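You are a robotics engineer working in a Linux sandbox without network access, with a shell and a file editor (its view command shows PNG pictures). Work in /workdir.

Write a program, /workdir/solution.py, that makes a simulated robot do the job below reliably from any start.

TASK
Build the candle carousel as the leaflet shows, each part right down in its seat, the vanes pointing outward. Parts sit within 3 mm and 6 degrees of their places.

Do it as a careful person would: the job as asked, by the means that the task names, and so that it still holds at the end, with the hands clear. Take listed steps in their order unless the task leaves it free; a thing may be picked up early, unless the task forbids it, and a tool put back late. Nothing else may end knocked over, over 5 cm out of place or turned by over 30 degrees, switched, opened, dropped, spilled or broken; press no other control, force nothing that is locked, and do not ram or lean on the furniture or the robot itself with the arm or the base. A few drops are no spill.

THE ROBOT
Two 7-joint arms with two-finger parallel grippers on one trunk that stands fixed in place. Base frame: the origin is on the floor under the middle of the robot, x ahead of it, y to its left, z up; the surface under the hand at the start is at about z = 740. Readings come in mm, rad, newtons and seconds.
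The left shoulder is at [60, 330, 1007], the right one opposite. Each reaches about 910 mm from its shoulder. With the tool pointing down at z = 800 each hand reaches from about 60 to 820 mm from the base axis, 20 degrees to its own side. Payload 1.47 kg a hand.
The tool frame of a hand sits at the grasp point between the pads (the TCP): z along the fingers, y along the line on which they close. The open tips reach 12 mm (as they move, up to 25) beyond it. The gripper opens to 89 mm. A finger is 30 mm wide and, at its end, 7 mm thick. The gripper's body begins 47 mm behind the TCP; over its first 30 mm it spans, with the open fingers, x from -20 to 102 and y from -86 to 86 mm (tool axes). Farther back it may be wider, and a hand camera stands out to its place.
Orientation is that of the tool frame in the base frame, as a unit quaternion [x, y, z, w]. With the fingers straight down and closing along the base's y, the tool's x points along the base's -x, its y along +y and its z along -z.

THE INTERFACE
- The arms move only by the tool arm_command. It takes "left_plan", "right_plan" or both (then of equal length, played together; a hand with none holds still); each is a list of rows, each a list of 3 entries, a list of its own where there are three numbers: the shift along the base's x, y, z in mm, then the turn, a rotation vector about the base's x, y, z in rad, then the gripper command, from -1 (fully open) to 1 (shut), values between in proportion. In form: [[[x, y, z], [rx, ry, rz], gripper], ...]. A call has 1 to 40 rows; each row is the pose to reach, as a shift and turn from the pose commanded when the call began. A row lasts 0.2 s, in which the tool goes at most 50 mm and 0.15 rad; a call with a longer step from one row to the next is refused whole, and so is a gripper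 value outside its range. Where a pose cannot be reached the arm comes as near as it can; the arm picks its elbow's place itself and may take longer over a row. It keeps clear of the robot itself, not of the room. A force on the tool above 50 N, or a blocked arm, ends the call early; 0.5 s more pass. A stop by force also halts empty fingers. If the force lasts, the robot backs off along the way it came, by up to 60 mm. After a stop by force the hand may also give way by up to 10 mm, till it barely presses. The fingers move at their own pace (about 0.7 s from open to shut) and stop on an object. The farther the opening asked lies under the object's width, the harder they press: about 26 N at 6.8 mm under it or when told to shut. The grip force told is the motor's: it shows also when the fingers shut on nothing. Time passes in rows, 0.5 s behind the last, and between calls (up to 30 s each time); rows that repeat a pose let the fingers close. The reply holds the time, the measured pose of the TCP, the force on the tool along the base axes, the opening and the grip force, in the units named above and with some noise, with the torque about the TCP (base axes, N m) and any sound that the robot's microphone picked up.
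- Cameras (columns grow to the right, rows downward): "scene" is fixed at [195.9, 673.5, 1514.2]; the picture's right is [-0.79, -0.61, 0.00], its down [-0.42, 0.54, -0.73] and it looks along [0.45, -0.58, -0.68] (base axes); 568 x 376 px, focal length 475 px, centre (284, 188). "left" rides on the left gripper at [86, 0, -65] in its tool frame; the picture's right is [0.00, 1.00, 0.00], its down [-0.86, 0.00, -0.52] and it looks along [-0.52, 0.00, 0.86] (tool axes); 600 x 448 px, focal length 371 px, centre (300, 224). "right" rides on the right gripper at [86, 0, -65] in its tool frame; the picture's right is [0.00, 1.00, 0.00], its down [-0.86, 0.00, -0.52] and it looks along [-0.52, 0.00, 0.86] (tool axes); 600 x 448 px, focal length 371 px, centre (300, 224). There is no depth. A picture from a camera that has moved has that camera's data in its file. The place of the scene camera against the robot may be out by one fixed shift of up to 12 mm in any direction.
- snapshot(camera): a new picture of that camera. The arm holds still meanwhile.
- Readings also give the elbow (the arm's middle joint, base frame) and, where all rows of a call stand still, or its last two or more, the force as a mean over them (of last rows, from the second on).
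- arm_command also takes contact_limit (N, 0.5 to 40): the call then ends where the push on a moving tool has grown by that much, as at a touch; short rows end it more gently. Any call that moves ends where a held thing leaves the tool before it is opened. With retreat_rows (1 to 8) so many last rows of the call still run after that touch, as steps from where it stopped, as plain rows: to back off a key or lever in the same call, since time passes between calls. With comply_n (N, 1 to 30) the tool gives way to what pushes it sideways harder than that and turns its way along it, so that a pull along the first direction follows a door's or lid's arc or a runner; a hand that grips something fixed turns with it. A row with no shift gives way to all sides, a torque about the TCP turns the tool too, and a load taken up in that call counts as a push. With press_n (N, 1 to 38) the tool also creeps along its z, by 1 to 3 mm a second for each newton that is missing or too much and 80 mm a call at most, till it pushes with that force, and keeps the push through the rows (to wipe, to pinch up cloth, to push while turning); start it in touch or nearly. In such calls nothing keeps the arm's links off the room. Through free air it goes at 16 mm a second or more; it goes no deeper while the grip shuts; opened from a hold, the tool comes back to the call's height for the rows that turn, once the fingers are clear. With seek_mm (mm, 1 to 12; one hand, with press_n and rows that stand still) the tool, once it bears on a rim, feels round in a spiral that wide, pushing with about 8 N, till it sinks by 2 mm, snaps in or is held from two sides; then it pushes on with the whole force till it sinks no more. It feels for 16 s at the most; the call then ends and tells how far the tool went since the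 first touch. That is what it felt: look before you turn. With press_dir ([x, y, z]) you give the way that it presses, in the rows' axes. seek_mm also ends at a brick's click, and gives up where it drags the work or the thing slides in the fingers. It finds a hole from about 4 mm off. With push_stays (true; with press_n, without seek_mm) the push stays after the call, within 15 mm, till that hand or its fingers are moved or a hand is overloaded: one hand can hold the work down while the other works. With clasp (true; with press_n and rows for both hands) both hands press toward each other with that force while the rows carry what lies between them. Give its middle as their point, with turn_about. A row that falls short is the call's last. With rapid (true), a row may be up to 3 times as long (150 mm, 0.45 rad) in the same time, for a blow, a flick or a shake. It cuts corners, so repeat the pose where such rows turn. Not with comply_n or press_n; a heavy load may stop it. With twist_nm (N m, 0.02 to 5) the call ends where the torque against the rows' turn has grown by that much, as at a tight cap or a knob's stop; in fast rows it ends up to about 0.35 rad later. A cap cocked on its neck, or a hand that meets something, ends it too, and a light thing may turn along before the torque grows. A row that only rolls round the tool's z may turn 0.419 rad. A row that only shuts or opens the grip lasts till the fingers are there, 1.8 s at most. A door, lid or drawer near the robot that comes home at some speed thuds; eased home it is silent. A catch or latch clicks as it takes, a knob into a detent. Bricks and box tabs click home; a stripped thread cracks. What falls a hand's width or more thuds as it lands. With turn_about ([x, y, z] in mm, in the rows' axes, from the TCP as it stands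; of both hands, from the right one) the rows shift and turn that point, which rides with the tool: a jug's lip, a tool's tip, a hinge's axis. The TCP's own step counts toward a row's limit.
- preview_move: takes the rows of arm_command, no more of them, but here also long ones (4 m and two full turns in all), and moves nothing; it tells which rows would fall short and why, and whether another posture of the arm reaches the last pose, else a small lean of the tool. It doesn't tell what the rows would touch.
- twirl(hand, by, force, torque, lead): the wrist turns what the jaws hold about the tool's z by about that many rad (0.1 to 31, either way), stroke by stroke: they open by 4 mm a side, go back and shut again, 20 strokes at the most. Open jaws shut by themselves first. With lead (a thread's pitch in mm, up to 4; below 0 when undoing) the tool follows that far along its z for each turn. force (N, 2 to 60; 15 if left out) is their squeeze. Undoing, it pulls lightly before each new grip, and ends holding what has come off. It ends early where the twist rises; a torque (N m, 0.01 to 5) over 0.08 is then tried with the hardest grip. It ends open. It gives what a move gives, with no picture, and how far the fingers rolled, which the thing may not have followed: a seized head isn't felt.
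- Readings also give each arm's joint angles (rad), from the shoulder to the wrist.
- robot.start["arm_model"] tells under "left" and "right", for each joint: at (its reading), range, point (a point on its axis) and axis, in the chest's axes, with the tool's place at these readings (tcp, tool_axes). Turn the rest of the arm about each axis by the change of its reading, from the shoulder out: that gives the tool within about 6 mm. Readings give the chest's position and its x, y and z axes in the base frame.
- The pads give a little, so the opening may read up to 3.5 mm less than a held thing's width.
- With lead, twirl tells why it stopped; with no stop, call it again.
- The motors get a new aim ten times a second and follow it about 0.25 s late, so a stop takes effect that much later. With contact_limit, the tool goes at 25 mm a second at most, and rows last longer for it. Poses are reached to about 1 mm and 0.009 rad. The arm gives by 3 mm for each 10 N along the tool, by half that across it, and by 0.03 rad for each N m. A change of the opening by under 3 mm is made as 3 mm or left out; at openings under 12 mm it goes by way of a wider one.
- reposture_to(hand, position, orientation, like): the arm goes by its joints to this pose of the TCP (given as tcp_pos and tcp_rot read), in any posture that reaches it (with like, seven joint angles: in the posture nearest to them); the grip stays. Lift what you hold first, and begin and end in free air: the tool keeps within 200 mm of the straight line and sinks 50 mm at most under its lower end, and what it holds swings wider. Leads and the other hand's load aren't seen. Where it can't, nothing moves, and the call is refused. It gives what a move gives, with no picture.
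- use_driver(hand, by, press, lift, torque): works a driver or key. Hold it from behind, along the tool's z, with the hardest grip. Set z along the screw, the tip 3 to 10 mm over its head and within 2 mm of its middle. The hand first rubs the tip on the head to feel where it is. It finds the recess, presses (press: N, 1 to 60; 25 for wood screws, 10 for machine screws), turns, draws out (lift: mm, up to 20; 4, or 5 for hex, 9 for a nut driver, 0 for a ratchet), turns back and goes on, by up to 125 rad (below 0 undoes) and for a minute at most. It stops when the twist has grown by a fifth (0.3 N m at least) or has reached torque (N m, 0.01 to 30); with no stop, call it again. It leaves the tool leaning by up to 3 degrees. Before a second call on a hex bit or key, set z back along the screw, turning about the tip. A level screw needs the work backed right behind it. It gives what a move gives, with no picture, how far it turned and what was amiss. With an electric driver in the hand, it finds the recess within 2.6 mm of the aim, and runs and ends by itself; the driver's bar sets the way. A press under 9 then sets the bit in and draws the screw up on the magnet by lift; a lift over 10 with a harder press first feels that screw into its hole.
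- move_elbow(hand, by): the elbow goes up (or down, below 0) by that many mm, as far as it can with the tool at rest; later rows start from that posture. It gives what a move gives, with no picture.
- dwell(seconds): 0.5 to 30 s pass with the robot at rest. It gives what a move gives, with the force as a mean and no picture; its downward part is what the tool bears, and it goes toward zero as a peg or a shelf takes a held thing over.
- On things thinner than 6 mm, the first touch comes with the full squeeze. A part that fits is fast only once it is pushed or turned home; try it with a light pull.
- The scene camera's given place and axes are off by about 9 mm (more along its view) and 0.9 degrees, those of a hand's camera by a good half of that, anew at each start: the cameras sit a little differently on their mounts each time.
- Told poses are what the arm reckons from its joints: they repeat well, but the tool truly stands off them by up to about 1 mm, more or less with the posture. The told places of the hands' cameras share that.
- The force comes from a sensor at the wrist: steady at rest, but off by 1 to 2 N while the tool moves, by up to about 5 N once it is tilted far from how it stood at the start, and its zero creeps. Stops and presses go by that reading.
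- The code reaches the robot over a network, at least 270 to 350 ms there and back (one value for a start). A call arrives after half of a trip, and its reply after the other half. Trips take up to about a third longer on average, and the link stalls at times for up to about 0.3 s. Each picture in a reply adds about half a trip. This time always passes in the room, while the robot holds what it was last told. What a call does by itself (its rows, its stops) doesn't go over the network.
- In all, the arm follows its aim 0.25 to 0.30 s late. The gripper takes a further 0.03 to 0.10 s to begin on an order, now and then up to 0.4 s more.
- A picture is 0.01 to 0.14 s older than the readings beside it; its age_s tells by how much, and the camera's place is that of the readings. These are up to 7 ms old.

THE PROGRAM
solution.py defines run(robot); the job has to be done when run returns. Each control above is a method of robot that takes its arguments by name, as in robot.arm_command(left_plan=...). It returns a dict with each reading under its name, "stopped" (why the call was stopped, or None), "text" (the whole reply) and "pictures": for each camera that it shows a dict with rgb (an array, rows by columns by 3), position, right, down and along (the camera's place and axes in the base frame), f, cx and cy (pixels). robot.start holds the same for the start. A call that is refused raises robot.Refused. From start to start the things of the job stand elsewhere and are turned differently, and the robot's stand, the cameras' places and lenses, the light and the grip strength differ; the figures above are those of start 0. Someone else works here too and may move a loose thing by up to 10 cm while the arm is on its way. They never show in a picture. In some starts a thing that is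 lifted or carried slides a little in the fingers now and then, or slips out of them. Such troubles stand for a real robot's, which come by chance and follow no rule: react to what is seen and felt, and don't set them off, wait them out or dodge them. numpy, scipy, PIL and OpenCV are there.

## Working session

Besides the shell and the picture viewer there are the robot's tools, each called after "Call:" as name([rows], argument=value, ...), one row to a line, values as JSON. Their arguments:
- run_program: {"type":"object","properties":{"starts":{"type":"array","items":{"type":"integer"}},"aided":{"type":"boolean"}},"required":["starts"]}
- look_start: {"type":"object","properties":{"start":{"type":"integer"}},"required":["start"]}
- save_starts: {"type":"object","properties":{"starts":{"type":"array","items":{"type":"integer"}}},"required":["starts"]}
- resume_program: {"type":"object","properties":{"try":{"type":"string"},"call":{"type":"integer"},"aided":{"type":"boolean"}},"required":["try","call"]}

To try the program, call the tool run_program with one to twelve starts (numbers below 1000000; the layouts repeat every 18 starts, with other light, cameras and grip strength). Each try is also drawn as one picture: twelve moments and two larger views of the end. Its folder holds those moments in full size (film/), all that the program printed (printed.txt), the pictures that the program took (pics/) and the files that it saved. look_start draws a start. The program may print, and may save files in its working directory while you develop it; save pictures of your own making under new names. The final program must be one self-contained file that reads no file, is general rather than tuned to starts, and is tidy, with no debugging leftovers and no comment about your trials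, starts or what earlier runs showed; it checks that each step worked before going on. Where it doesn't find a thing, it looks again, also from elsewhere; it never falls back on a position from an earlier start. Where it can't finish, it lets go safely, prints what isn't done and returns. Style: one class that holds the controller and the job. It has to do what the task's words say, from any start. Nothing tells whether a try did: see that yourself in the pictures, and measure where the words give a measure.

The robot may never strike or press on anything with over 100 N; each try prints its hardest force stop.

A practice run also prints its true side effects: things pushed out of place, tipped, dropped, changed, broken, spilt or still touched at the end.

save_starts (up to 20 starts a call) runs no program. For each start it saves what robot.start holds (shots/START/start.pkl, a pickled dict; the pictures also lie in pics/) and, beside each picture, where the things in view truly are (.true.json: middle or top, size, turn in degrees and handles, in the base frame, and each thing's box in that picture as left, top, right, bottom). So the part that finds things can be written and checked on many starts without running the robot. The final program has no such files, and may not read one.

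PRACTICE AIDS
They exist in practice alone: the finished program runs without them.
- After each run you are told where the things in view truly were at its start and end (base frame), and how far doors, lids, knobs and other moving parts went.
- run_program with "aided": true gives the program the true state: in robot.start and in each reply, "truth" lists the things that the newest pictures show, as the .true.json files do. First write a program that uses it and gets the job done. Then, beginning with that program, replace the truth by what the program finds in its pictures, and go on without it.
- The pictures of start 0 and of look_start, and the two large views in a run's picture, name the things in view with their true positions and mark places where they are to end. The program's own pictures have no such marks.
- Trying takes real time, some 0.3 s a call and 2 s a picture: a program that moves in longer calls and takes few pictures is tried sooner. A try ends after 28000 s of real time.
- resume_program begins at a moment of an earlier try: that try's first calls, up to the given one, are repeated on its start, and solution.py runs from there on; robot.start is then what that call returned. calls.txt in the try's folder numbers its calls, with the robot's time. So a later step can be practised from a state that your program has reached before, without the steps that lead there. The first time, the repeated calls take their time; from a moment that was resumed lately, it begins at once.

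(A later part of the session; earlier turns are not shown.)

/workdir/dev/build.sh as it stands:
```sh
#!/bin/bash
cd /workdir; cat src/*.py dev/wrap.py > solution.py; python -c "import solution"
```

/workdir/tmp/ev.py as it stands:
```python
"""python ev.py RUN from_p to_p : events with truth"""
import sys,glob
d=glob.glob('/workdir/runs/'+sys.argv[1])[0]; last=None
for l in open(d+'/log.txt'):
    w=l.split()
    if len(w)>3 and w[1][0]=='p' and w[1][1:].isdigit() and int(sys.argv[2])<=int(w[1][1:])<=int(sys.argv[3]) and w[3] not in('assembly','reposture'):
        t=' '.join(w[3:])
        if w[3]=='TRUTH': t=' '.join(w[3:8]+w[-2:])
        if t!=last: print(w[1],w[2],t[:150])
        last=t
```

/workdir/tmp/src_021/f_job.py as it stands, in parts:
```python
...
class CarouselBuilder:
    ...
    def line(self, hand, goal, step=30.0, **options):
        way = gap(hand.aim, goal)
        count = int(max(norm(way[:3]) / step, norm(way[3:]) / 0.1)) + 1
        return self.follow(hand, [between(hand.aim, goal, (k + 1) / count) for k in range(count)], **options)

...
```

Call:
resume_program(try="021_start141", call=430)

```text
start 141: the program ran to its end; ended at 827 s after 0 calls; force stops 0; side effects: none; picture: runs/023_start141/film.png
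truly, at the start (base frame, mm): carousel base middle [627.0, -8.0, 760.0], turned 30.0 degrees; carousel turntable middle [468.0, 286.0, 756.0], turned 158.0 degrees; little fir tree middle [446.0, 174.0, 768.0], turned 20.0 degrees; little fir tree middle [790.0, 197.0, 768.0], turned 162.0 degrees; little fir tree middle [704.0, 409.0, 768.0], turned 45.0 degrees; carousel pillar middle [673.0, 235.0, 830.0], turned -90.0 degrees; carousel pillar middle [673.0, 175.0, 830.0], turned -90.0 degrees; cross beam middle [594.0, 246.0, 747.0], turned -85.0 degrees; brass spindle middle [674.0, 293.0, 826.0], turned -90.0 degrees; carousel candle middle [508.0, -425.0, 778.0], turned -90.0 degrees; carousel candle middle [558.0, -425.0, 778.0], turned -90.0 degrees; carousel candle middle [608.0, -425.0, 778.0], turned -90.0 degrees; carousel candle middle [658.0, -425.0, 778.0], turned -90.0 degrees; vane hub middle [420.0, 66.0, 748.0], turned -129.0 degrees; carousel vane middle [392.0, -201.0, 747.0], turned -86.0 degrees; carousel vane middle [490.0, -265.0, 762.0], turned 0.0 degrees
truly, at the end (base frame, mm): carousel base middle [627.0, -8.0, 760.0], turned 30.0 degrees; carousel turntable middle [627.0, -8.0, 780.0], turned 135.0 degrees; little fir tree middle [656.0, -16.0, 793.0], turned 66.0 degrees; little fir tree middle [606.0, -29.0, 793.0], turned 57.0 degrees; carousel pillar middle [570.0, -41.0, 822.0], turned -120.0 degrees; carousel pillar middle [684.0, 25.0, 822.0], turned -106.0 degrees; cross beam middle [627.0, -8.0, 889.0], turned -150.0 degrees; brass spindle middle [627.0, -9.0, 855.0], turned -107.0 degrees; carousel candle middle [709.0, -31.0, 798.0], turned -165.0 degrees; carousel candle middle [650.0, 74.0, 798.0], turned 72.0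 degrees; carousel candle middle [605.0, -90.0, 798.0], turned -121.0 degrees; carousel candle middle [545.0, 15.0, 798.0], turned 29.0 degrees; vane hub middle [627.0, -9.0, 922.0], turned -76.0 degrees; carousel vane middle [392.0, -201.0, 747.0], turned -86.0 degrees; carousel vane middle [643.0, -72.0, 930.0], turned -76.0 degrees; carousel vane middle [611.0, 55.0, 931.0], turned 104.0 degrees
taken
```

```bash
cd /workdir; cat solution.py; sed -n 436,447p runs/021_start141/calls.txt
```

```text
def run(robot):
    print(robot.start["text"][:900])
436 866.3 s snapshot
437 867.6 s arm_command
438 869.7 s arm_command
439 872.9 s arm_command
440 875.4 s arm_command
441 878.4 s arm_command
442 879.7 s arm_command
443 882.1 s arm_command
444 888.6 s arm_command
445 890.2 s reposture_to
446 895.1 s arm_command
447 898.5 s arm_command
```

Call:
resume_program(try="021_start141", call=441)

```text
start 141: the program ran to its end; ended at 879 s after 0 calls; force stops 1, the hardest at 50 N; side effects: carousel vane0 is still touched; picture: runs/024_start141/film.png
truly, at the start (base frame, mm): carousel base middle [627.0, -8.0, 760.0], turned 30.0 degrees; carousel turntable middle [468.0, 286.0, 756.0], turned 158.0 degrees; little fir tree middle [446.0, 174.0, 768.0], turned 20.0 degrees; little fir tree middle [790.0, 197.0, 768.0], turned 162.0 degrees; little fir tree middle [704.0, 409.0, 768.0], turned 45.0 degrees; carousel pillar middle [673.0, 235.0, 830.0], turned -90.0 degrees; carousel pillar middle [673.0, 175.0, 830.0], turned -90.0 degrees; cross beam middle [594.0, 246.0, 747.0], turned -85.0 degrees; brass spindle middle [674.0, 293.0, 826.0], turned -90.0 degrees; carousel candle middle [508.0, -425.0, 778.0], turned -90.0 degrees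; carousel candle middle [558.0, -425.0, 778.0], turned -90.0 degrees; carousel candle middle [608.0, -425.0, 778.0], turned -90.0 degrees; carousel candle middle [658.0, -425.0, 778.0], turned -90.0 degrees; vane hub middle [420.0, 66.0, 748.0], turned -129.0 degrees; carousel vane middle [392.0, -201.0, 747.0], turned -86.0 degrees; carousel vane middle [490.0, -265.0, 762.0], turned 0.0 degrees
truly, at the end (base frame, mm): carousel base middle [627.0, -8.0, 760.0], turned 30.0 degrees; carousel turntable middle [627.0, -8.0, 780.0], turned 135.0 degrees; little fir tree middle [656.0, -16.0, 793.0], turned 66.0 degrees; little fir tree middle [606.0, -29.0, 793.0], turned 57.0 degrees; carousel pillar middle [570.0, -41.0, 822.0], turned -120.0 degrees; carousel pillar middle [684.0, 25.0, 822.0], turned -106.0 degrees; cross beam middle [627.0, -8.0, 889.0], turned -150.0 degrees; carousel candle middle [605.0, -90.0, 798.0], turned -121.0 degrees; carousel candle middle [545.0, 15.0, 798.0], turned 29.0 degrees; vane hub middle [627.0, -9.0, 922.0], turned -76.0 degrees; carousel vane middle [429.0, 91.0, 748.0], turned -42.0 degrees; carousel vane middle [643.0, -72.0, 930.0], turned -76.0 degrees; carousel vane middle [611.0, 55.0, 931.0], turned 104.0 degrees; carousel vane middle [564.0, 9.0, 930.0], turned 164.0 degrees; carousel vane middle [690.0, -26.0, 931.0], turned -16.0 degrees; carousel vane middle [580.0, -55.0, 930.0], turned -136.0 degrees
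time: 878.4
left_tcp_pos: [340.0, 460.0, 1090.4]
left_tcp_rot: [0.767, -0.641, 0.0, -0.001]
left_ft_force: [0.5, 0.6, 0.3]
left_moment: [-0.08, 0.08, 0.02]
left_opening: 61.6
left_grip_force: 0.0
left_joint angles: [-0.452, -0.572, 0.012, 2.208, 0.007, 1.503, -1.834]
left_elbow: [-43.0, 279.0, 1282.2]
right_tcp_pos: [409.0, 111.6, 774.3]
right_tcp_rot: [0.354, 0.933, 0.023, -0.06]
right_ft_force: [-0.6, -0.6, 0.9]
right_moment: [0.03, -0.13, 0.0]
right_opening: 14.8
right_grip_force: 27.5
right_joint angles: [0.695, 0.576, 0.187, 1.854, 0.04, 0.719, -1.595]
right_elbow: [210.1, -193.0, 1224.9]
right joints allow a turn about the tool's z of: [5.236, -2.094]
chest position: [-0.2, -0.0, 1007.0]
chest axes: [[1.0, 0.0, 0.0], [0.0, 1.0, 0.0], [0.0, 0.0, 1.0]]
stops so far: 1, the hardest at 50 N
stopped in row 10 (right hand): the force on the tool changed by as much as was asked; the comma
```

```bash
cd /workdir; cat > solution.py <<'EOF'
def run(robot):
    print("\n".join(line[:400] for line in robot.start["text"].split("\n") if not line.startswith(("left", "chest"))))
EOF
```

```text
(no output)
```

Call:
resume_program(try="021_start141", call=437)

```text
start 141: the program ran to its end; ended at 868 s after 0 calls; force stops 1, the hardest at 50 N; side effects: carousel vane0 is still touched; picture: runs/025_start141/film.png
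truly, at the start (base frame, mm): carousel base middle [627.0, -8.0, 760.0], turned 30.0 degrees; carousel turntable middle [468.0, 286.0, 756.0], turned 158.0 degrees; little fir tree middle [446.0, 174.0, 768.0], turned 20.0 degrees; little fir tree middle [790.0, 197.0, 768.0], turned 162.0 degrees; little fir tree middle [704.0, 409.0, 768.0], turned 45.0 degrees; carousel pillar middle [673.0, 235.0, 830.0], turned -90.0 degrees; carousel pillar middle [673.0, 175.0, 830.0], turned -90.0 degrees; cross beam middle [594.0, 246.0, 747.0], turned -85.0 degrees; brass spindle middle [674.0, 293.0, 826.0], turned -90.0 degrees; carousel candle middle [508.0, -425.0, 778.0], turned -90.0 degrees; carousel candle middle [558.0, -425.0, 778.0], turned -90.0 degrees; carousel candle middle [608.0, -425.0, 778.0], turned -90.0 degrees; carousel candle middle [658.0, -425.0, 778.0], turned -90.0 degrees; vane hub middle [420.0, 66.0, 748.0], turned -129.0 degrees; carousel vane middle [392.0, -201.0, 747.0], turned -86.0 degrees; carousel vane middle [490.0, -265.0, 762.0], turned 0.0 degrees
truly, at the end (base frame, mm): carousel base middle [627.0, -8.0, 760.0], turned 30.0 degrees; carousel turntable middle [627.0, -8.0, 780.0], turned 135.0 degrees; little fir tree middle [656.0, -16.0, 793.0], turned 66.0 degrees; little fir tree middle [606.0, -29.0, 793.0], turned 57.0 degrees; carousel pillar middle [570.0, -41.0, 822.0], turned -120.0 degrees; carousel pillar middle [684.0, 25.0, 822.0], turned -106.0 degrees; cross beam middle [627.0, -8.0, 889.0], turned -150.0 degrees; carousel candle middle [605.0, -90.0, 798.0], turned -121.0 degrees; carousel candle middle [545.0, 15.0, 798.0], turned 29.0 degrees; vane hub middle [627.0, -9.0, 922.0], turned -76.0 degrees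; carousel vane middle [392.0, -202.0, 748.0], turned -86.0 degrees; carousel vane middle [643.0, -72.0, 930.0], turned -76.0 degrees; carousel vane middle [611.0, 55.0, 931.0], turned 104.0 degrees; carousel vane middle [564.0, 9.0, 930.0], turned 164.0 degrees; carousel vane middle [690.0, -26.0, 931.0], turned -16.0 degrees; carousel vane middle [580.0, -55.0, 930.0], turned -136.0 degrees
time: 867.6
right_tcp_pos: [392.5, -172.6, 774.6]
right_tcp_rot: [0.682, 0.729, 0.046, -0.043]
right_ft_force: [-0.6, -1.7, 2.6]
right_mean force: [-0.95, -1.35, 3.9]
right_moment: [0.1, -0.08, 0.01]
right_opening: 15.2
right_grip_force: 27.3
right_joint angles: [0.44, 0.054, -0.017, 2.656, 0.305, 0.394, -1.494]
right_elbow: [122.1, -302.0, 1297.1]
right joints allow a turn about the tool's z of: [4.538, -1.571]
stops so far: 1, the hardest at 50 N
stopped in row 1 (right hand): the force on the tool passed its limit at 50 N (the readings are from after the stop); the commanded pose is now the measured one
```

```bash
cd /workdir; cp tmp/final_021.py solution.py; python tmp/ev.py 022_start141 154 183 | cut -c1-170 | grep -v "^p[0-9]* c[0-9]* TRUTH" | head -70
```

```text
p156 c405 SEATED vane 0.88 192 [-0.23 -0.05 1.21 2.77 -1.37 0.35]
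p156 c405 PLAN vane right 6.30 pitch 8
p157 c409 refit vane 0.98 111 [-0.14 -0.74 0.01 0.33 -0.23 0.13] [-0.01 0. 0.04]
p158 c411 refit vane 0.91 109 [-0.16 0.04 -0. -0.29 -0.16 0.06] [-0.05 0.01 0. ]
p159 c413 refit vane 0.97 91 [ 0.06 -0.13 0.05 -0.02 0.04 0.14] [-0.01 -0.08 0.08]
p159 c414 gripped vane 10.00 [ 0.05 0.29 0.4 -0.23 -0.02 0.02]
p159 c416 astray right [ -5.55 -67.09 -18.49 -8.24 3.09 -48.32] stopped in row 14 (right hand): the held thing left the tool; the commanded pose is now the meas
p159 c416 TROUBLE the vane slipped out of the fingers
p162 c423 SEATED vane 0.00 0 [0. 0. 0. 0. 0. 0.]
p162 c423 SEATED vane 0.93 186 [ 0.1 -0.11 2.63 -0.22 -1.81 -0.09]
p162 c423 SEATED vane 0.00 0 [0. 0. 0. 0. 0. 0.]
p162 c423 SEATED candle 0.86 57 [-0.07 -0.05 -0.31 0.21 -0.36 0. ]
p162 c423 SEATED candle 0.92 88 [ 0.02 0.05 -0.02 -0.16 0.06 -0.01]
p162 c423 SEATED candle 1.00 19 [ 0.02 -0.01 -0.65 0.09 0.13 -0. ]
p162 c423 SEATED candle 0.96 24 [ 0.04 -0.03 -0. 0.08 0.11 -0. ]
p162 c423 SEATED tree 0.91 89 [-0.08 -0.01 0.61 -0.02 -0.2 -0. ]
p162 c423 SEATED tree 0.87 83 [ 0.08 -0.01 0.2 0.05 0.03 0.01]
p162 c423 SEATED tree 0.94 16 [-0.01 0. 0.15 -0.05 -0.12 0. ]
p162 c423 SEARCH {} vane [ 650.93 -137.86 752.04 -22.89 23.05 -53.28]
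p162 c423 RELAY vane right 6.20 [476.13 94.28 751.62]
p163 c425 refit vane 0.94 147 [ 0.15 -0.76 0. -0.28 -0.23 0.38] [ 0. -0. -0.01]
p164 c427 refit vane 0.97 147 [-0.09 0.15 -0.13 0.08 -0.49 -0.02] [-0.04 0.04 -0.2 ]
p165 c429 refit vane 0.87 131 [-0.06 -0.04 -0.13 -0.05 -0.17 0.05] [-0.07 0.01 0.01]
p165 c430 gripped vane 15.20 [ 0.33 0.58 0.39 -0.31 -0.18 0.1 ]
p165 c437 PLAN vane left 5.50 pitch 35
p166 c442 refit vane 0.58 107 [-0.61 3.27 0.05 -3.09 -0.75 1.15] [ 0.01 -0.03 0.11]
p167 c444 refit vane 0.84 83 [-0.05 0.17 0.02 -0.86 0.06 -0.02] [-0.04 0.02 0.01]
p168 c446 refit vane 0.69 93 [-0.06 0.06 0.03 1.06 -0. 0.15] [-0.22 -0.42 0.03]
p168 c447 gripped vane 10.00 [-0.46 0.46 -0.27 0.91 0.08 0.65]
p169 c450 load vane 1.00 22 [ 0.05 -0.09 -0.02 0.01 0.06 -0.03] 1.00 22 [ 0.05 -0.1 0.14 0.02 0.28 -0.03]
p170 c452 load vane 1.00 22 [-0.02 -0.01 0.01 -0. -0.03 -0.01] 1.00 22 [-0.04 -0.02 0.15 0.01 0.25 -0.01]
p170 c454 try vane (0 0) [ 0.3 0.44 -0.01] [-0.36 0.4 -6.15]
p170 c455 DOWN vane [ 0.9 -0.14 0.61]
p173 c460 SEATED vane 0.84 201 [-0.21 0.18 1.07 -2.95 -2.49 0.03]
p173 c460 RELAY vane right 7.50 [456.16 51.88 752.06]
p174 c464 refit vane 0.95 174 [-0.33 0.55 0.09 0.03 -0.09 -0.03] [ 0.06 -0.08 0.22]
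p175 c466 refit vane 0.97 241 [ 0.09 -0.2 -0.01 -0.03 0.17 0.08] [ 0. -0.01 -0.07]
p176 c468 refit vane 0.66 277 [ 0.08 -0.13 0.02 -0.04 0.1 -0.06] [-0.03 -0.1 -0.04]
p176 c469 gripped vane 10.00 [-0.29 -0.68 0.05 0.09 -0.15 0.12]
p176 c477 PLAN vane left 5.70 pitch -16
p177 c482 refit vane 0.83 110 [-2.44 -0.18 -0. -0.19 0.46 0.18] [ 0. 0. -0.02]
p178 c484 refit vane 0.92 100 [ 0.22 -0.01 -0.06 0.08 -0.12 0.16] [ 0.08 -0. -0.07]
p179 c486 refit vane 0.93 103 [ 0.05 0.14 -0.2 0.05 -0.02 0.01] [-0.01 0.24 -0.23]
p179 c487 gripped vane 10.00 [-0.17 0.13 -0.38 0.17 -0.31 -0.11]
p180 c490 load vane 0.70 57 [ 0.3 -0.03 -0. 0.05 0.03 0.01] 0.67 58 [ 1.09 -0.02 0.57 0.05 1.74 0. ]
p181 c492 load vane 0.73 57 [ 0.35 -0.01 -0.07 0.02 0.32 0. ] 0.69 56 [ 0.86 -0. -0.09 0.02 1.99 0. ]
p181 c494 try vane (0 0) [-0.19 -0.28 0.24] [ 0.84 -0.99 1.04]
p181 c497 try vane (1 0) [-0.59 -0.13 -0.58] [ 0.48 -0.11 0.22]
p181 c500 try vane (-1 0) [-0.64 0.37 0.21] [-0.23 -0.03 -0.1 ]
p181 c503 try vane (0 1) [-0.24 0.16 -0.75] [-0. -0.08 0.15]
p181 c506 try vane (0 -1) [-0.14 0.12 0.12] [ 0.19 -0.52 0.14]
p181 c509 try vane (2 0.50) [ 0.01 0.35 -0.18] [ 0.21 -0.48 0.22]
p181 c512 try vane (-2 -0.50) [-0.69 0.27 -0.09] [-0.27 -0.51 -0.08]
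p181 c515 try vane (-1.60 1.30) [-0.45 0.14 -0.15] [ 0.17 -0.27 -0.06]
p181 c518 try vane (1.60 -1.30) [-0.4 0.71 0.48] [0.36 0.07 0.2 ]
p181 c521 try vane (3.20 0) [-0.42 -0.08 -0.73] [-0.39 0.72 0.45]
p181 c524 try vane (-3.20 0) [-0.3 -0.72 -0.52] [-0.62 0.02 -6.14]
p181 c525 DOWN vane [ 3.43 -0.66 -0.73]
```

```bash
cd /workdir; sed -i 's/^DROP = .*/DROP = dict(tree=0.5, vane=0.6, candle=0.3, pillar=0.25, spindle=0.25, beam=0.2, hub=0.2, turntable=0.2)/' dev/wrap.py; sh dev/build.sh; rm -rf runs/00* runs/023* runs/024* runs/025* 2>/dev/null --dry-run; df -h /workdir | tail -1
```

```text
/dev/vda        252G   14G   68G  17% /
```

Call:
run_program(starts=[120,124,127,128,129,130,121,122], aided=true)

```text
start 120: the program ran to its end; ended at 1643 s after 676 calls; force stops 0; side effects: none; picture: runs/026_start120/film.png
truly, at the start (base frame, mm): carousel base middle [508.0, 80.0, 760.0], turned -80.0 degrees; carousel turntable middle [417.0, 278.0, 756.0], turned 17.0 degrees; little fir tree middle [770.0, 347.0, 768.0], turned -10.0 degrees; little fir tree middle [721.0, 577.0, 768.0], turned 122.0 degrees; little fir tree middle [352.0, 370.0, 768.0], turned 45.0 degrees; carousel pillar middle [623.0, 335.0, 830.0], turned -90.0 degrees; carousel pillar middle [623.0, 275.0, 830.0], turned -90.0 degrees; cross beam middle [547.0, 334.0, 747.0], turned -90.0 degrees; brass spindle middle [624.0, 393.0, 826.0], turned -90.0 degrees; carousel candle middle [458.0, -325.0, 778.0], turned -90.0 degrees; carousel candle middle [508.0, -325.0, 778.0], turned -90.0 degrees; carousel candle middle [558.0, -325.0, 778.0], turned -90.0 degrees; carousel candle middle [608.0, -325.0, 778.0], turned -90.0 degrees; vane hub middle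 [381.0, 438.0, 748.0], turned 158.0 degrees; carousel vane middle [440.0, -95.0, 762.0], turned 0.0 degrees; carousel vane middle [440.0, -165.0, 762.0], turned 0.0 degrees
truly, at the end (base frame, mm): carousel base middle [509.0, 80.0, 760.0], turned -80.0 degrees; carousel turntable middle [509.0, 79.0, 780.0], turned 9.0 degrees; little fir tree middle [504.0, 109.0, 793.0], turned -47.0 degrees; little fir tree middle [486.0, 61.0, 793.0], turned 77.0 degrees; carousel pillar middle [520.0, 15.0, 822.0], turned -126.0 degrees; carousel pillar middle [497.0, 145.0, 822.0], turned -108.0 degrees; cross beam middle [509.0, 79.0, 889.0], turned -80.0 degrees; brass spindle middle [509.0, 79.0, 855.0], turned -125.0 degrees; carousel candle middle [579.0, 31.0, 798.0], turned -80.0 degrees; carousel candle middle [439.0, 129.0, 798.0], turned -49.0 degrees; vane hub middle [509.0, 79.0, 922.0], turned 115.0 degrees; carousel vane middle [575.0, 73.0, 930.0], turned -5.0 degrees; carousel vane middle [444.0, 84.0, 931.0], turned 175.0 degrees; carousel vane middle [547.0, 133.0, 931.0], turned 55.0 degrees; carousel vane middle [537.0, 20.0, 930.0], turned -65.0 degrees; carousel vane middle [472.0, 25.0, 931.0], turned -125.0 degrees
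Setback: the turntable has been moved
Setback: the turntable slipped out of the fingers
Setback: the tree slipped out of the fingers
Setback: the vane slipped out of the fingers
Setback: test push
Setback: the vane slipped out of the fingers
The carousel is built.

start 124: the program ran to its end; ended at 1223 s after 549 calls; force stops 0; side effects: none; picture: runs/026_start124/film.png
truly, at the start (base frame, mm): carousel base middle [658.0, 17.0, 760.0], turned -94.0 degrees; carousel turntable middle [541.0, 267.0, 756.0], turned 173.0 degrees; little fir tree middle [574.0, 167.0, 768.0], turned 109.0 degrees; little fir tree middle [672.0, 168.0, 768.0], turned -93.0 degrees; little fir tree middle [812.0, 286.0, 768.0], turned 130.0 degrees; carousel pillar middle [723.0, 285.0, 830.0], turned -90.0 degrees; carousel pillar middle [723.0, 225.0, 830.0], turned -90.0 degrees; cross beam middle [640.0, 295.0, 747.0], turned -91.0 degrees; brass spindle middle [724.0, 343.0, 826.0], turned -90.0 degrees; carousel candle middle [558.0, -375.0, 778.0], turned -90.0 degrees; carousel candle middle [608.0, -375.0, 778.0], turned -90.0 degrees; carousel candle middle [658.0, -375.0, 778.0], turned -90.0 degrees; carousel candle middle [708.0, -375.0, 778.0], turned -90.0 degrees; vane hub middle [491.0, 374.0, 748.0], turned 146.0 degrees; carousel vane middle [455.0, -51.0, 747.0], turned 108.0 degrees; carousel vane middle [542.0, -193.0, 747.0], turned 61.0 degrees
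truly, at the end (base frame, mm): carousel base middle [626.0, 0.0, 760.0], turned -101.0 degrees; carousel turntable middle [626.0, 0.0, 780.0], turned 154.0 degrees; little fir tree middle [656.0, 3.0, 793.0], turned 111.0 degrees; little fir tree middle [613.0, -26.0, 793.0], turned -59.0 degrees; little fir tree middle [609.0, 25.0, 793.0], turned 136.0 degrees; carousel pillar middle [613.0, -65.0, 822.0], turned 82.0 degrees; carousel pillar middle [639.0, 65.0, 822.0], turned -101.0 degrees; cross beam middle [626.0, 0.0, 889.0], turned -102.0 degrees; brass spindle middle [626.0, 1.0, 855.0], turned -133.0 degrees; carousel candle middle [697.0, 47.0, 798.0], turned 16.0 degrees; carousel candle middle [673.0, -71.0, 798.0], turned -133.0 degrees; carousel candle middle [579.0, 71.0, 798.0], turned 47.0 degrees; carousel candle middle [555.0, -47.0, 798.0], turned -56.0 degrees; vane hub middle [626.0, 1.0, 922.0], turned 109.0 degrees; carousel vane middle [605.0, 63.0, 930.0], turned 109.0 degrees; carousel vane middle [648.0, -60.0, 931.0], turned -71.0 degrees
Setback: the pillar slipped out of the fingers
Setback: test push
Setback: the hub slipped out of the fingers
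The carousel is built.

start 127: the program ran to its end; ended at 732 s after 197 calls; force stops 0; side effects: none; picture: runs/026_start127/film.png
truly, at the start (base frame, mm): carousel base middle [598.0, -71.0, 760.0], turned -90.0 degrees; carousel turntable middle [447.0, 257.0, 756.0], turned 155.0 degrees; little fir tree middle [651.0, 313.0, 768.0], turned -98.0 degrees; little fir tree middle [401.0, 154.0, 768.0], turned -148.0 degrees; little fir tree middle [828.0, 202.0, 768.0], turned -164.0 degrees; carousel pillar middle [673.0, 185.0, 830.0], turned -90.0 degrees; carousel pillar middle [673.0, 125.0, 830.0], turned -90.0 degrees; cross beam middle [593.0, 155.0, 747.0], turned -80.0 degrees; brass spindle middle [674.0, 243.0, 826.0], turned -90.0 degrees; carousel candle middle [508.0, -475.0, 778.0], turned -90.0 degrees; carousel candle middle [558.0, -475.0, 778.0], turned -90.0 degrees; carousel candle middle [608.0, -475.0, 778.0], turned -90.0 degrees; carousel candle middle [658.0, -475.0, 778.0], turned -90.0 degrees; vane hub middle [394.0, -15.0, 748.0], turned 128.0 degrees; carousel vane middle [490.0, -245.0, 762.0], turned 0.0 degrees; carousel vane middle [490.0, -315.0, 762.0], turned 0.0 degrees
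truly, at the end (base frame, mm): carousel base middle [598.0, -71.0, 760.0], turned -90.0 degrees; carousel turntable middle [598.0, -71.0, 780.0], turned 120.0 degrees; little fir tree middle [624.0, -86.0, 793.0], turned -37.0 degrees; little fir tree middle [681.0, 83.0, 750.0], turned -50.0 degrees; little fir tree middle [598.0, -41.0, 793.0], turned 150.0 degrees; carousel pillar middle [673.0, 185.0, 830.0], turned -90.0 degrees; carousel pillar middle [673.0, 125.0, 830.0], turned -90.0 degrees; cross beam middle [593.0, 155.0, 747.0], turned -80.0 degrees; brass spindle middle [674.0, 243.0, 826.0], turned -90.0 degrees; carousel candle middle [508.0, -475.0, 778.0], turned -90.0 degrees; carousel candle middle [558.0, -475.0, 778.0], turned -90.0 degrees; carousel candle middle [608.0, -475.0, 778.0], turned -90.0 degrees; carousel candle middle [658.0, -475.0, 778.0], turned -90.0 degrees; vane hub middle [394.0, -15.0, 748.0], turned 128.0 degrees; carousel vane middle [490.0, -245.0, 762.0], turned 0.0 degrees; carousel vane middle [490.0, -315.0, 762.0], turned 0.0 degrees
Setback: the tree slipped out of the fingers
Setback: no tree can be reached and put in
Setback: no tree can be reached and put in
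Setback: no tree can be reached and put in
Setback: no tree can be reached and put in
Setback: no tree can be reached and put in
Setback: no tree can be reached and put in
Setback: no tree can be reached and put in
Setback: no tree can be reached and put in
Setback: no tree can be reached and put in
Not in their seats: tree, pillar, pillar, beam, spindle, candle, candle, candle, candle, hub, vane, vane, vane, vane, vane, vane

start 128: the program ran to its end; ended at 1042 s after 524 calls; force stops 0; side effects: none; picture: runs/026_start128/film.png
truly, at the start (base frame, mm): carousel base middle [479.0, 16.0, 760.0], turned -87.0 degrees; carousel turntable middle [384.0, 263.0, 756.0], turned 11.0 degrees; little fir tree middle [473.0, 257.0, 768.0], turned -79.0 degrees; little fir tree middle [487.0, 304.0, 768.0], turned -55.0 degrees; little fir tree middle [571.0, 507.0, 768.0], turned 107.0 degrees; carousel pillar middle [623.0, 285.0, 830.0], turned -90.0 degrees; carousel pillar middle [623.0, 225.0, 830.0], turned -90.0 degrees; cross beam middle [654.0, 82.0, 747.0], turned -105.0 degrees; brass spindle middle [624.0, 343.0, 826.0], turned -90.0 degrees; carousel candle middle [458.0, -375.0, 778.0], turned -90.0 degrees; carousel candle middle [508.0, -375.0, 778.0], turned -90.0 degrees; carousel candle middle [558.0, -375.0, 778.0], turned -90.0 degrees; carousel candle middle [608.0, -375.0, 778.0], turned -90.0 degrees; vane hub middle [698.0, 330.0, 748.0], turned 98.0 degrees; carousel vane middle [440.0, -145.0, 762.0], turned 0.0 degrees; carousel vane middle [440.0, -215.0, 762.0], turned 0.0 degrees
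truly, at the end (base frame, mm): carousel base middle [479.0, 16.0, 760.0], turned -87.0 degrees; carousel turntable middle [479.0, 17.0, 780.0], turned -25.0 degrees; little fir tree middle [449.0, 14.0, 793.0], turned 100.0 degrees; little fir tree middle [496.0, -8.0, 793.0], turned -67.0 degrees; little fir tree middle [492.0, 44.0, 793.0], turned 5.0 degrees; carousel pillar middle [475.0, 82.0, 822.0], turned -117.0 degrees; carousel pillar middle [483.0, -50.0, 822.0], turned -114.0 degrees; cross beam middle [479.0, 16.0, 889.0], turned -87.0 degrees; brass spindle middle [479.0, 17.0, 855.0], turned -132.0 degrees; carousel candle middle [542.0, -40.0, 798.0], turned -72.0 degrees; carousel candle middle [422.0, -47.0, 798.0], turned 91.0 degrees; carousel candle middle [415.0, 73.0, 798.0], turned -27.0 degrees; vane hub middle [479.0, 17.0, 922.0], turned 63.0 degrees; carousel vane middle [544.0, 20.0, 931.0], turned 3.0 degrees; carousel vane middle [414.0, 13.0, 931.0], turned -177.0 degrees; carousel vane middle [515.0, -38.0, 930.0], turned -57.0 degrees
Setback: the turntable has been moved
Setback: the tree slipped out of the fingers
Setback: test push
The carousel is built.

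start 129: the program ran to its end; ended at 1218 s after 568 calls; force stops 0; side effects: none; picture: runs/026_start129/film.png
truly, at the start (base frame, mm): carousel base middle [614.0, -33.0, 760.0], turned -82.0 degrees; carousel turntable middle [559.0, 201.0, 756.0], turned 144.0 degrees; little fir tree middle [442.0, 316.0, 768.0], turned 1.0 degrees; little fir tree middle [766.0, 126.0, 768.0], turned 125.0 degrees; little fir tree middle [868.0, 346.0, 768.0], turned 6.0 degrees; carousel pillar middle [723.0, 235.0, 830.0], turned -90.0 degrees; carousel pillar middle [723.0, 175.0, 830.0], turned -90.0 degrees; cross beam middle [577.0, 314.0, 747.0], turned -172.0 degrees; brass spindle middle [724.0, 293.0, 826.0], turned -90.0 degrees; carousel candle middle [558.0, -425.0, 778.0], turned -90.0 degrees; carousel candle middle [608.0, -425.0, 778.0], turned -90.0 degrees; carousel candle middle [658.0, -425.0, 778.0], turned -90.0 degrees; carousel candle middle [708.0, -425.0, 778.0], turned -90.0 degrees; vane hub middle [811.0, 248.0, 748.0], turned -166.0 degrees; carousel vane middle [442.0, -182.0, 747.0], turned -93.0 degrees; carousel vane middle [562.0, -199.0, 747.0], turned -3.0 degrees
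truly, at the end (base frame, mm): carousel base middle [614.0, -33.0, 760.0], turned -82.0 degrees; carousel turntable middle [614.0, -33.0, 780.0], turned 128.0 degrees; little fir tree middle [591.0, -51.0, 793.0], turned 135.0 degrees; little fir tree middle [642.0, -44.0, 793.0], turned 44.0 degrees; little fir tree middle [610.0, -3.0, 793.0], turned -71.0 degrees; carousel pillar middle [605.0, 33.0, 822.0], turned -109.0 degrees; carousel pillar middle [624.0, -98.0, 822.0], turned -117.0 degrees; cross beam middle [614.0, -32.0, 889.0], turned 98.0 degrees; brass spindle middle [614.0, -33.0, 855.0], turned -110.0 degrees; carousel candle middle [682.0, -84.0, 798.0], turned -112.0 degrees; carousel candle middle [665.0, 35.0, 798.0], turned -100.0 degrees; carousel candle middle [563.0, -101.0, 798.0], turned 95.0 degrees; carousel candle middle [546.0, 18.0, 798.0], turned -52.0 degrees; vane hub middle [614.0, -33.0, 922.0], turned 160.0 degrees; carousel vane middle [603.0, 32.0, 931.0], turned 100.0 degrees; carousel vane middle [625.0, -97.0, 931.0], turned -80.0 degrees
Setback: the tree slipped out of the fingers
Setback: the tree slipped out of the fingers
Setback: the beam slipped out of the fingers
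Setback: test push
The carousel is built.

start 130: the program ran to its end; ended at 1315 s after 597 calls; force stops 0; side effects: none; picture: runs/026_start130/film.png
truly, at the start (base frame, mm): carousel base middle [566.0, 64.0, 760.0], turned -88.0 degrees; carousel turntable middle [459.0, 294.0, 756.0], turned -114.0 degrees; little fir tree middle [540.0, 509.0, 768.0], turned -61.0 degrees; little fir tree middle [719.0, 223.0, 768.0], turned -38.0 degrees; little fir tree middle [461.0, 554.0, 768.0], turned -87.0 degrees; carousel pillar middle [623.0, 335.0, 830.0], turned -90.0 degrees; carousel pillar middle [623.0, 275.0, 830.0], turned -90.0 degrees; cross beam middle [563.0, 348.0, 747.0], turned -100.0 degrees; brass spindle middle [624.0, 393.0, 826.0], turned -90.0 degrees; carousel candle middle [458.0, -325.0, 778.0], turned -90.0 degrees; carousel candle middle [508.0, -325.0, 778.0], turned -90.0 degrees; carousel candle middle [558.0, -325.0, 778.0], turned -90.0 degrees; carousel candle middle [608.0, -325.0, 778.0], turned -90.0 degrees; vane hub middle [348.0, 358.0, 748.0], turned -8.0 degrees; carousel vane middle [335.0, -126.0, 747.0], turned -81.0 degrees; carousel vane middle [440.0, -165.0, 762.0], turned 0.0 degrees
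truly, at the end (base frame, mm): carousel base middle [566.0, 64.0, 760.0], turned -88.0 degrees; carousel turntable middle [566.0, 63.0, 780.0], turned -88.0 degrees; little fir tree middle [596.0, 64.0, 793.0], turned 15.0 degrees; little fir tree middle [552.0, 37.0, 793.0], turned -32.0 degrees; little fir tree middle [550.0, 89.0, 793.0], turned 139.0 degrees; carousel pillar middle [564.0, 130.0, 822.0], turned -104.0 degrees; carousel pillar middle [568.0, -2.0, 822.0], turned -105.0 degrees; cross beam middle [566.0, 63.0, 889.0], turned -88.0 degrees; brass spindle middle [567.0, 63.0, 855.0], turned -135.0 degrees; carousel candle middle [628.0, 6.0, 798.0], turned -119.0 degrees; carousel candle middle [624.0, 126.0, 798.0], turned -13.0 degrees; carousel candle middle [508.0, 1.0, 798.0], turned -59.0 degrees; carousel candle middle [504.0, 121.0, 798.0], turned -58.0 degrees; vane hub middle [567.0, 63.0, 922.0], turned -43.0 degrees; carousel vane middle [519.0, 107.0, 931.0], turned 137.0 degrees; carousel vane middle [629.0, 82.0, 931.0], turned 17.0 degrees
Setback: the turntable slipped out of the fingers
Setback: test push
Setback: the tree slipped out of the fingers
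Setback: test push
Setback: the pillar slipped out of the fingers
Setback: no pillar can be reached and put in
The carousel is built.

start 121: the program ran to its end; ended at 1745 s after 656 calls; force stops 0; side effects: none; picture: runs/026_start121/film.png
truly, at the start (base frame, mm): carousel base middle [660.0, -35.0, 760.0], turned -84.0 degrees; carousel turntable middle [503.0, 203.0, 756.0], turned -50.0 degrees; little fir tree middle [724.0, 136.0, 768.0], turned -63.0 degrees; little fir tree middle [615.0, 127.0, 768.0], turned -9.0 degrees; little fir tree middle [488.0, 470.0, 768.0], turned -134.0 degrees; carousel pillar middle [673.0, 235.0, 830.0], turned -90.0 degrees; carousel pillar middle [673.0, 175.0, 830.0], turned -90.0 degrees; cross beam middle [804.0, 328.0, 747.0], turned 115.0 degrees; brass spindle middle [674.0, 293.0, 826.0], turned -90.0 degrees; carousel candle middle [508.0, -425.0, 778.0], turned -90.0 degrees; carousel candle middle [558.0, -425.0, 778.0], turned -90.0 degrees; carousel candle middle [608.0, -425.0, 778.0], turned -90.0 degrees; carousel candle middle [658.0, -425.0, 778.0], turned -90.0 degrees; vane hub middle [574.0, 510.0, 748.0], turned 9.0 degrees; carousel vane middle [444.0, -145.0, 747.0], turned 27.0 degrees; carousel vane middle [490.0, -265.0, 762.0], turned 0.0 degrees
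truly, at the end (base frame, mm): carousel base middle [628.0, -25.0, 760.0], turned -74.0 degrees; carousel turntable middle [629.0, -25.0, 780.0], turned 76.0 degrees; little fir tree middle [600.0, -18.0, 793.0], turned -150.0 degrees; little fir tree middle [637.0, -53.0, 793.0], turned -68.0 degrees; carousel pillar middle [646.0, -88.0, 822.0], turned -118.0 degrees; carousel pillar middle [610.0, 39.0, 822.0], turned -86.0 degrees; cross beam middle [629.0, -25.0, 889.0], turned 106.0 degrees; brass spindle middle [628.0, -25.0, 855.0], turned 78.0 degrees; carousel candle middle [702.0, -66.0, 798.0], turned -135.0 degrees; carousel candle middle [587.0, -99.0, 798.0], turned -58.0 degrees; carousel candle middle [554.0, 17.0, 798.0], turned -45.0 degrees; vane hub middle [628.0, -24.0, 922.0], turned 46.0 degrees; carousel vane middle [564.0, -9.0, 930.0], turned 166.0 degrees; carousel vane middle [673.0, 23.0, 931.0], turned 46.0 degrees; carousel vane middle [617.0, -159.0, 747.0], turned -33.0 degrees; carousel vane middle [583.0, -72.0, 930.0], turned -134.0 degrees
Setback: the beam slipped out of the fingers
Setback: test push
Setback: the spindle slipped out of the fingers
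Setback: test push
Setback: the hub slipped out of the fingers
Setback: the vane slipped out of the fingers
Setback: test push
Setback: the fingers met something beside the vane
Setback: no vane can be reached and put in
Setback: no vane can be reached and put in
Setback: no vane can be reached and put in
Setback: no vane can be reached and put in
Setback: no vane can be reached and put in
Setback: no vane can be reached and put in
Setback: no vane can be reached and put in
Setback: no vane can be reached and put in
Not in their seats: vane

start 122: the program ran to its end; ended at 1615 s after 674 calls; force stops 0; side effects: none; picture: runs/026_start122/film.png
truly, at the start (base frame, mm): carousel base middle [460.0, 72.0, 760.0], turned -16.0 degrees; carousel turntable middle [387.0, 273.0, 756.0], turned -171.0 degrees; little fir tree middle [362.0, 396.0, 768.0], turned 160.0 degrees; little fir tree middle [696.0, 227.0, 768.0], turned -148.0 degrees; little fir tree middle [519.0, 560.0, 768.0], turned -87.0 degrees; carousel pillar middle [623.0, 335.0, 830.0], turned -90.0 degrees; carousel pillar middle [623.0, 275.0, 830.0], turned -90.0 degrees; cross beam middle [537.0, 334.0, 747.0], turned -86.0 degrees; brass spindle middle [624.0, 393.0, 826.0], turned -90.0 degrees; carousel candle middle [458.0, -325.0, 778.0], turned -90.0 degrees; carousel candle middle [508.0, -325.0, 778.0], turned -90.0 degrees; carousel candle middle [558.0, -325.0, 778.0], turned -90.0 degrees; carousel candle middle [608.0, -325.0, 778.0], turned -90.0 degrees; vane hub middle [732.0, 414.0, 748.0], turned 74.0 degrees; carousel vane middle [440.0, -95.0, 762.0], turned 0.0 degrees; carousel vane middle [440.0, -165.0, 762.0], turned 0.0 degrees
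truly, at the end (base frame, mm): carousel base middle [460.0, 72.0, 760.0], turned -16.0 degrees; carousel turntable middle [460.0, 72.0, 780.0], turned 161.0 degrees; little fir tree middle [490.0, 78.0, 793.0], turned -123.0 degrees; carousel pillar middle [397.0, 91.0, 822.0], turned -147.0 degrees; carousel pillar middle [523.0, 54.0, 822.0], turned -119.0 degrees; cross beam middle [460.0, 72.0, 889.0], turned -16.0 degrees; carousel candle middle [535.0, 113.0, 798.0], turned -63.0 degrees; carousel candle middle [386.0, 31.0, 798.0], turned 180.0 degrees; carousel vane middle [632.0, -25.0, 747.0], turned 28.0 degrees; carousel vane middle [523.0, 87.0, 931.0], turned 14.0 degrees; carousel vane middle [672.0, 119.0, 750.0], turned -149.0 degrees
Setback: the tree slipped out of the fingers
Setback: test push
Setback: the fingers met something beside the tree
Setback: the hub slipped out of the fingers
Setback: test push
Setback: the vane slipped out of the fingers
Setback: test push
Setback: there is no clear way for the arm
Setback: there is no clear way for the arm
Setback: there is no clear way for the arm
Setback: there is no clear way for the arm
Setback: there is no clear way for the arm
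Setback: there is no clear way for the arm
Setback: there is no clear way for the arm
Setback: the vane slipped out of the fingers
Not in their seats: vane, vane
```

```bash
cd /workdir; ls runs | head -3; python tmp/dg.py 026_start122 026_start121 026_start127 026_start130 | cut -c1-1500; cat tmp/ov2.py | head -30
```

```text
002_start1
003_start0
004_start0
026_start121 | refit 0.48 p200 vane; load 0.62 p80 beam; assembly 0.0 p99 ; seated 0.67 p214 vane;
    p69:TEST DROP beam 3 11 [774.1 176.16 880.86] | p69:TROUBLE the beam slipped out of the fingers | p72:SLIDE beam left [-50. -86.6] [787.57 281.18 747. ] | p73:TROUBLE test push | p87:TEST DROP spindle 4 11 [681.61 167.58 996.24] | p87:TROUBLE the spindle slipped out of the fingers | p90:SLIDE spindle left [-27.5 -47.63] [568.97 216.93 745.99] | p91:TROUBLE test push | p94:PLAN spindle 3.30 p-89 | p101:spindlex2 | p104:DRAG right 0 [-44. 0.] | p114:RELAY candle right 2.10 [430. 0. 740.] | p130:candlex4 | p144:astray left [ 35.2 385. -130.5 -0.04 -0.08 26.67]  | p144:TROUBLE the hub slipped out of the fingers | p166:TEST DROP vane 5 20 [ 636.96 -171.06 899.37] | p166:TROUBLE the vane slipped out of the fingers | p169:SLIDE vane right [-53.13 14.24] [ 638.37 -164.91 746.85] | p170:TROUBLE test push | p205:RELAY vane left 38.20 [386.2 -74.68 752.5 ] | p207:TROUBLE the fingers met something beside the vane | p207:SLIDE vane right [55. 0.] [ 606.09 -152.81 746.57] | p211:TROUBLE no vane can be reached and put in | p214:TROUBLE no vane can be reached and put in | p217:TROUBLE no vane can be reached and put in | p220:TROUBLE no vane can be reached and put in | p223:TROUBLE no vane can be reached and put in | p226:TROUBLE no vane can be reached and put in | p229:TROUBLE no vane can be reached and put in | p232:TROUBLE no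 vane can be reached and put in
026_start122 | refit 0.55 p74 pillar; load 0.58 p93 spindle; assembly 0.65 p41 ; seated 0.59 p218 tree;
    p29:TEST DROP tree 1 10 [433.63 332.7 836.76] | p29:TROUBLE the tree slipped out of the fingers | p32:SLIDE tree left [ -0. -100.] [449.88 366.56 750.4 ] | p33:TROUBLE test push | p52:PLAN tree 6.80 p82 | p54:TROUBLE the fingers met something beside the tree | p54:RELAY tree left 13.10 [534.26 112.07 765.73] | p134:TEST DROP hub 2 12 [688. 269.83 874.09] | p134:TROUBLE the hub slipped out of the fingers | p137:SLIDE hub left [-25.88 -96.59] [735.99 344.96 748.01] | p138:TROUBLE test push | p160:TEST DROP vane 2 25 [451.88 -81.14 847.05] | p160:TROUBLE the vane slipped out of the fingers | p163:SLIDE vane right [ 53.13 -14.24] [451.18 -64.72 765.9 ] | p164:TROUBLE test push | p191:RELAY vane left 7.30 [668.71 14.57 835.21] | p194:TROUBLE there is no clear way for the arm | p194:RELAY vane left 7.80 [668.71 14.57 835.21] | p197:TROUBLE there is no clear way for the arm | p197:RELAY vane left 8.60 [668.71 14.57 835.21] | p200:TROUBLE there is no clear way for the arm | p200:RELAY vane left 8.80 [668.71 14.57 835.21] | p203:TROUBLE there is no clear way for the arm | p203:RELAY vane left 9.80 [668.71 14.57 835.21] | p206:TROUBLE there is no clear way for the arm | p206:RELAY vane left 9.40 [668.71 14.57 835.21] | p209:TROUBLE there is no clear way for the arm | p209:RELAY vane left 10.50 [668.71 14.57 835.21] | p212:TROUBLE there is no clear way for the arm | p212:RELAY vane right 9.80 [660.61 -11.21 835.21] | p218:RELAY vane right 8.70 [703.99 88.48 751.46] | p221:astray rig
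026_start127 | refit 0.64 p41 tree; load 0.93 p37 tree; assembly 0.73 p38 ; seated 0.81 p52 tree;
    p29:TEST DROP tree 7 15 [562.21 9.11 850.66] | p29:TROUBLE the tree slipped out of the fingers | p48:SLIDE tree left [100. 0.] [625.82 51.31 750.39] | p52:TROUBLE no tree can be reached and put in | p55:TROUBLE no tree can be reached and put in | p58:TROUBLE no tree can be reached and put in | p61:TROUBLE no tree can be reached and put in | p64:TROUBLE no tree can be reached and put in | p67:TROUBLE no tree can be reached and put in | p70:TROUBLE no tree can be reached and put in | p73:TROUBLE no tree can be reached and put in | p76:TROUBLE no tree can be reached and put in
026_start130 | refit 0.63 p80 pillar; assembly 0.65 p210 ; load 0.24 p32 turntable; seated 0.75 p87 pillar;
    p21:TEST DROP turntable 2 7 [540.16 169.9 823.59] | p21:TROUBLE the turntable slipped out of the fingers | p24:SLIDE turntable left [-55. 0.] [493.81 255.02 756. ] | p25:TROUBLE test push | p39:TEST DROP tree 5 16 [550.78 303.05 885.85] | p39:TROUBLE the tree slipped out of the fingers | p42:SLIDE tree left [-25.88 -96.59] [492.51 350.63 750.4 ] | p43:TROUBLE test push | p62:PLAN tree 7.30 p82 | p73:TEST DROP pillar 1 10 [623.28 208.68 927.52] | p73:TROUBLE the pillar slipped out of the fingers | p76:TROUBLE no pillar can be reached and put in | p121:RELAY candle right 1.80 [400. 180. 740.] | p188:RELAY vane right 4.70 [391.09 255.46 751.62] | p199:RELAY vane right 6.10 [388.41 254.87 751.46]
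"""python ov2.py RUN n.. [crop] [xS] [k=kind,...] : fits nothing; shows outline points green (supported) / red using the NEXT picture's model"""
from ov import *
def show(v,things,traced,S=2,crop=None,w=2):
    im=cv2.resize(np.clip((v.image/255)**0.7*255,0,255).astype(np.uint8),None,fx=S,fy=S,interpolation=cv2.INTER_CUBIC)
    for t in traced:
        tr=outline(v,t,things)
        if not len(tr.points): continue
        find_edges(tr,w); ok=tr.found&(abs(misses(tr)[0])<tr.slack)
        for p,o,f in zip(project(apply(in_camera(t,v),tr.points)),ok,tr.found):
            cv2.circle(im,tuple(int(round(x)) for x in (p+0.5)*S-0.5),1 if S>1 else 0,(0,255,0) if o else (255,255,0) if f else (255,0,255),-1)
    if crop: im=im[crop[1]*S:crop[3]*S,crop[0]*S:crop[2]*S]
    return im
def sheet(ims):
    c=min(len(ims),max(1,1500//ims[0].shape[1]))
    while len(ims)%c: ims.append(ims[0]*0)
    Image.fromarray(np.vstack([np.hstack(ims[i:i+c]) for i in range(0,len(ims),c)])).save('/workdir/tmp/a.png')
if __name__=='__main__':
    crop=None; ims=[]; S=1; ns=[]; kinds=None; nxt=0
    for a in sys.argv[1:]:
        if a[:2]=='k=': kinds=a[2:].split(',')
        elif '_' in a: d=glob.glob('/workdir/runs/'+a)[0]
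        elif ',' in a: crop=list(map(int,a.split(',')))
        elif a[0]=='x': S=int(a[1:])
        elif a=='next': nxt=1
        else: ns.append((d,int(a)))
    for d,n in ns:
        D=world(d,n); v=mkview(D); T=[thing(k,p) for k,p,h in D['things']]
        N=world(d,n+nxt)['things']
        if len(N)==len(T):
            for t,(k,p,h),(_,_,h0) in zip(T,N,D['things']):
```

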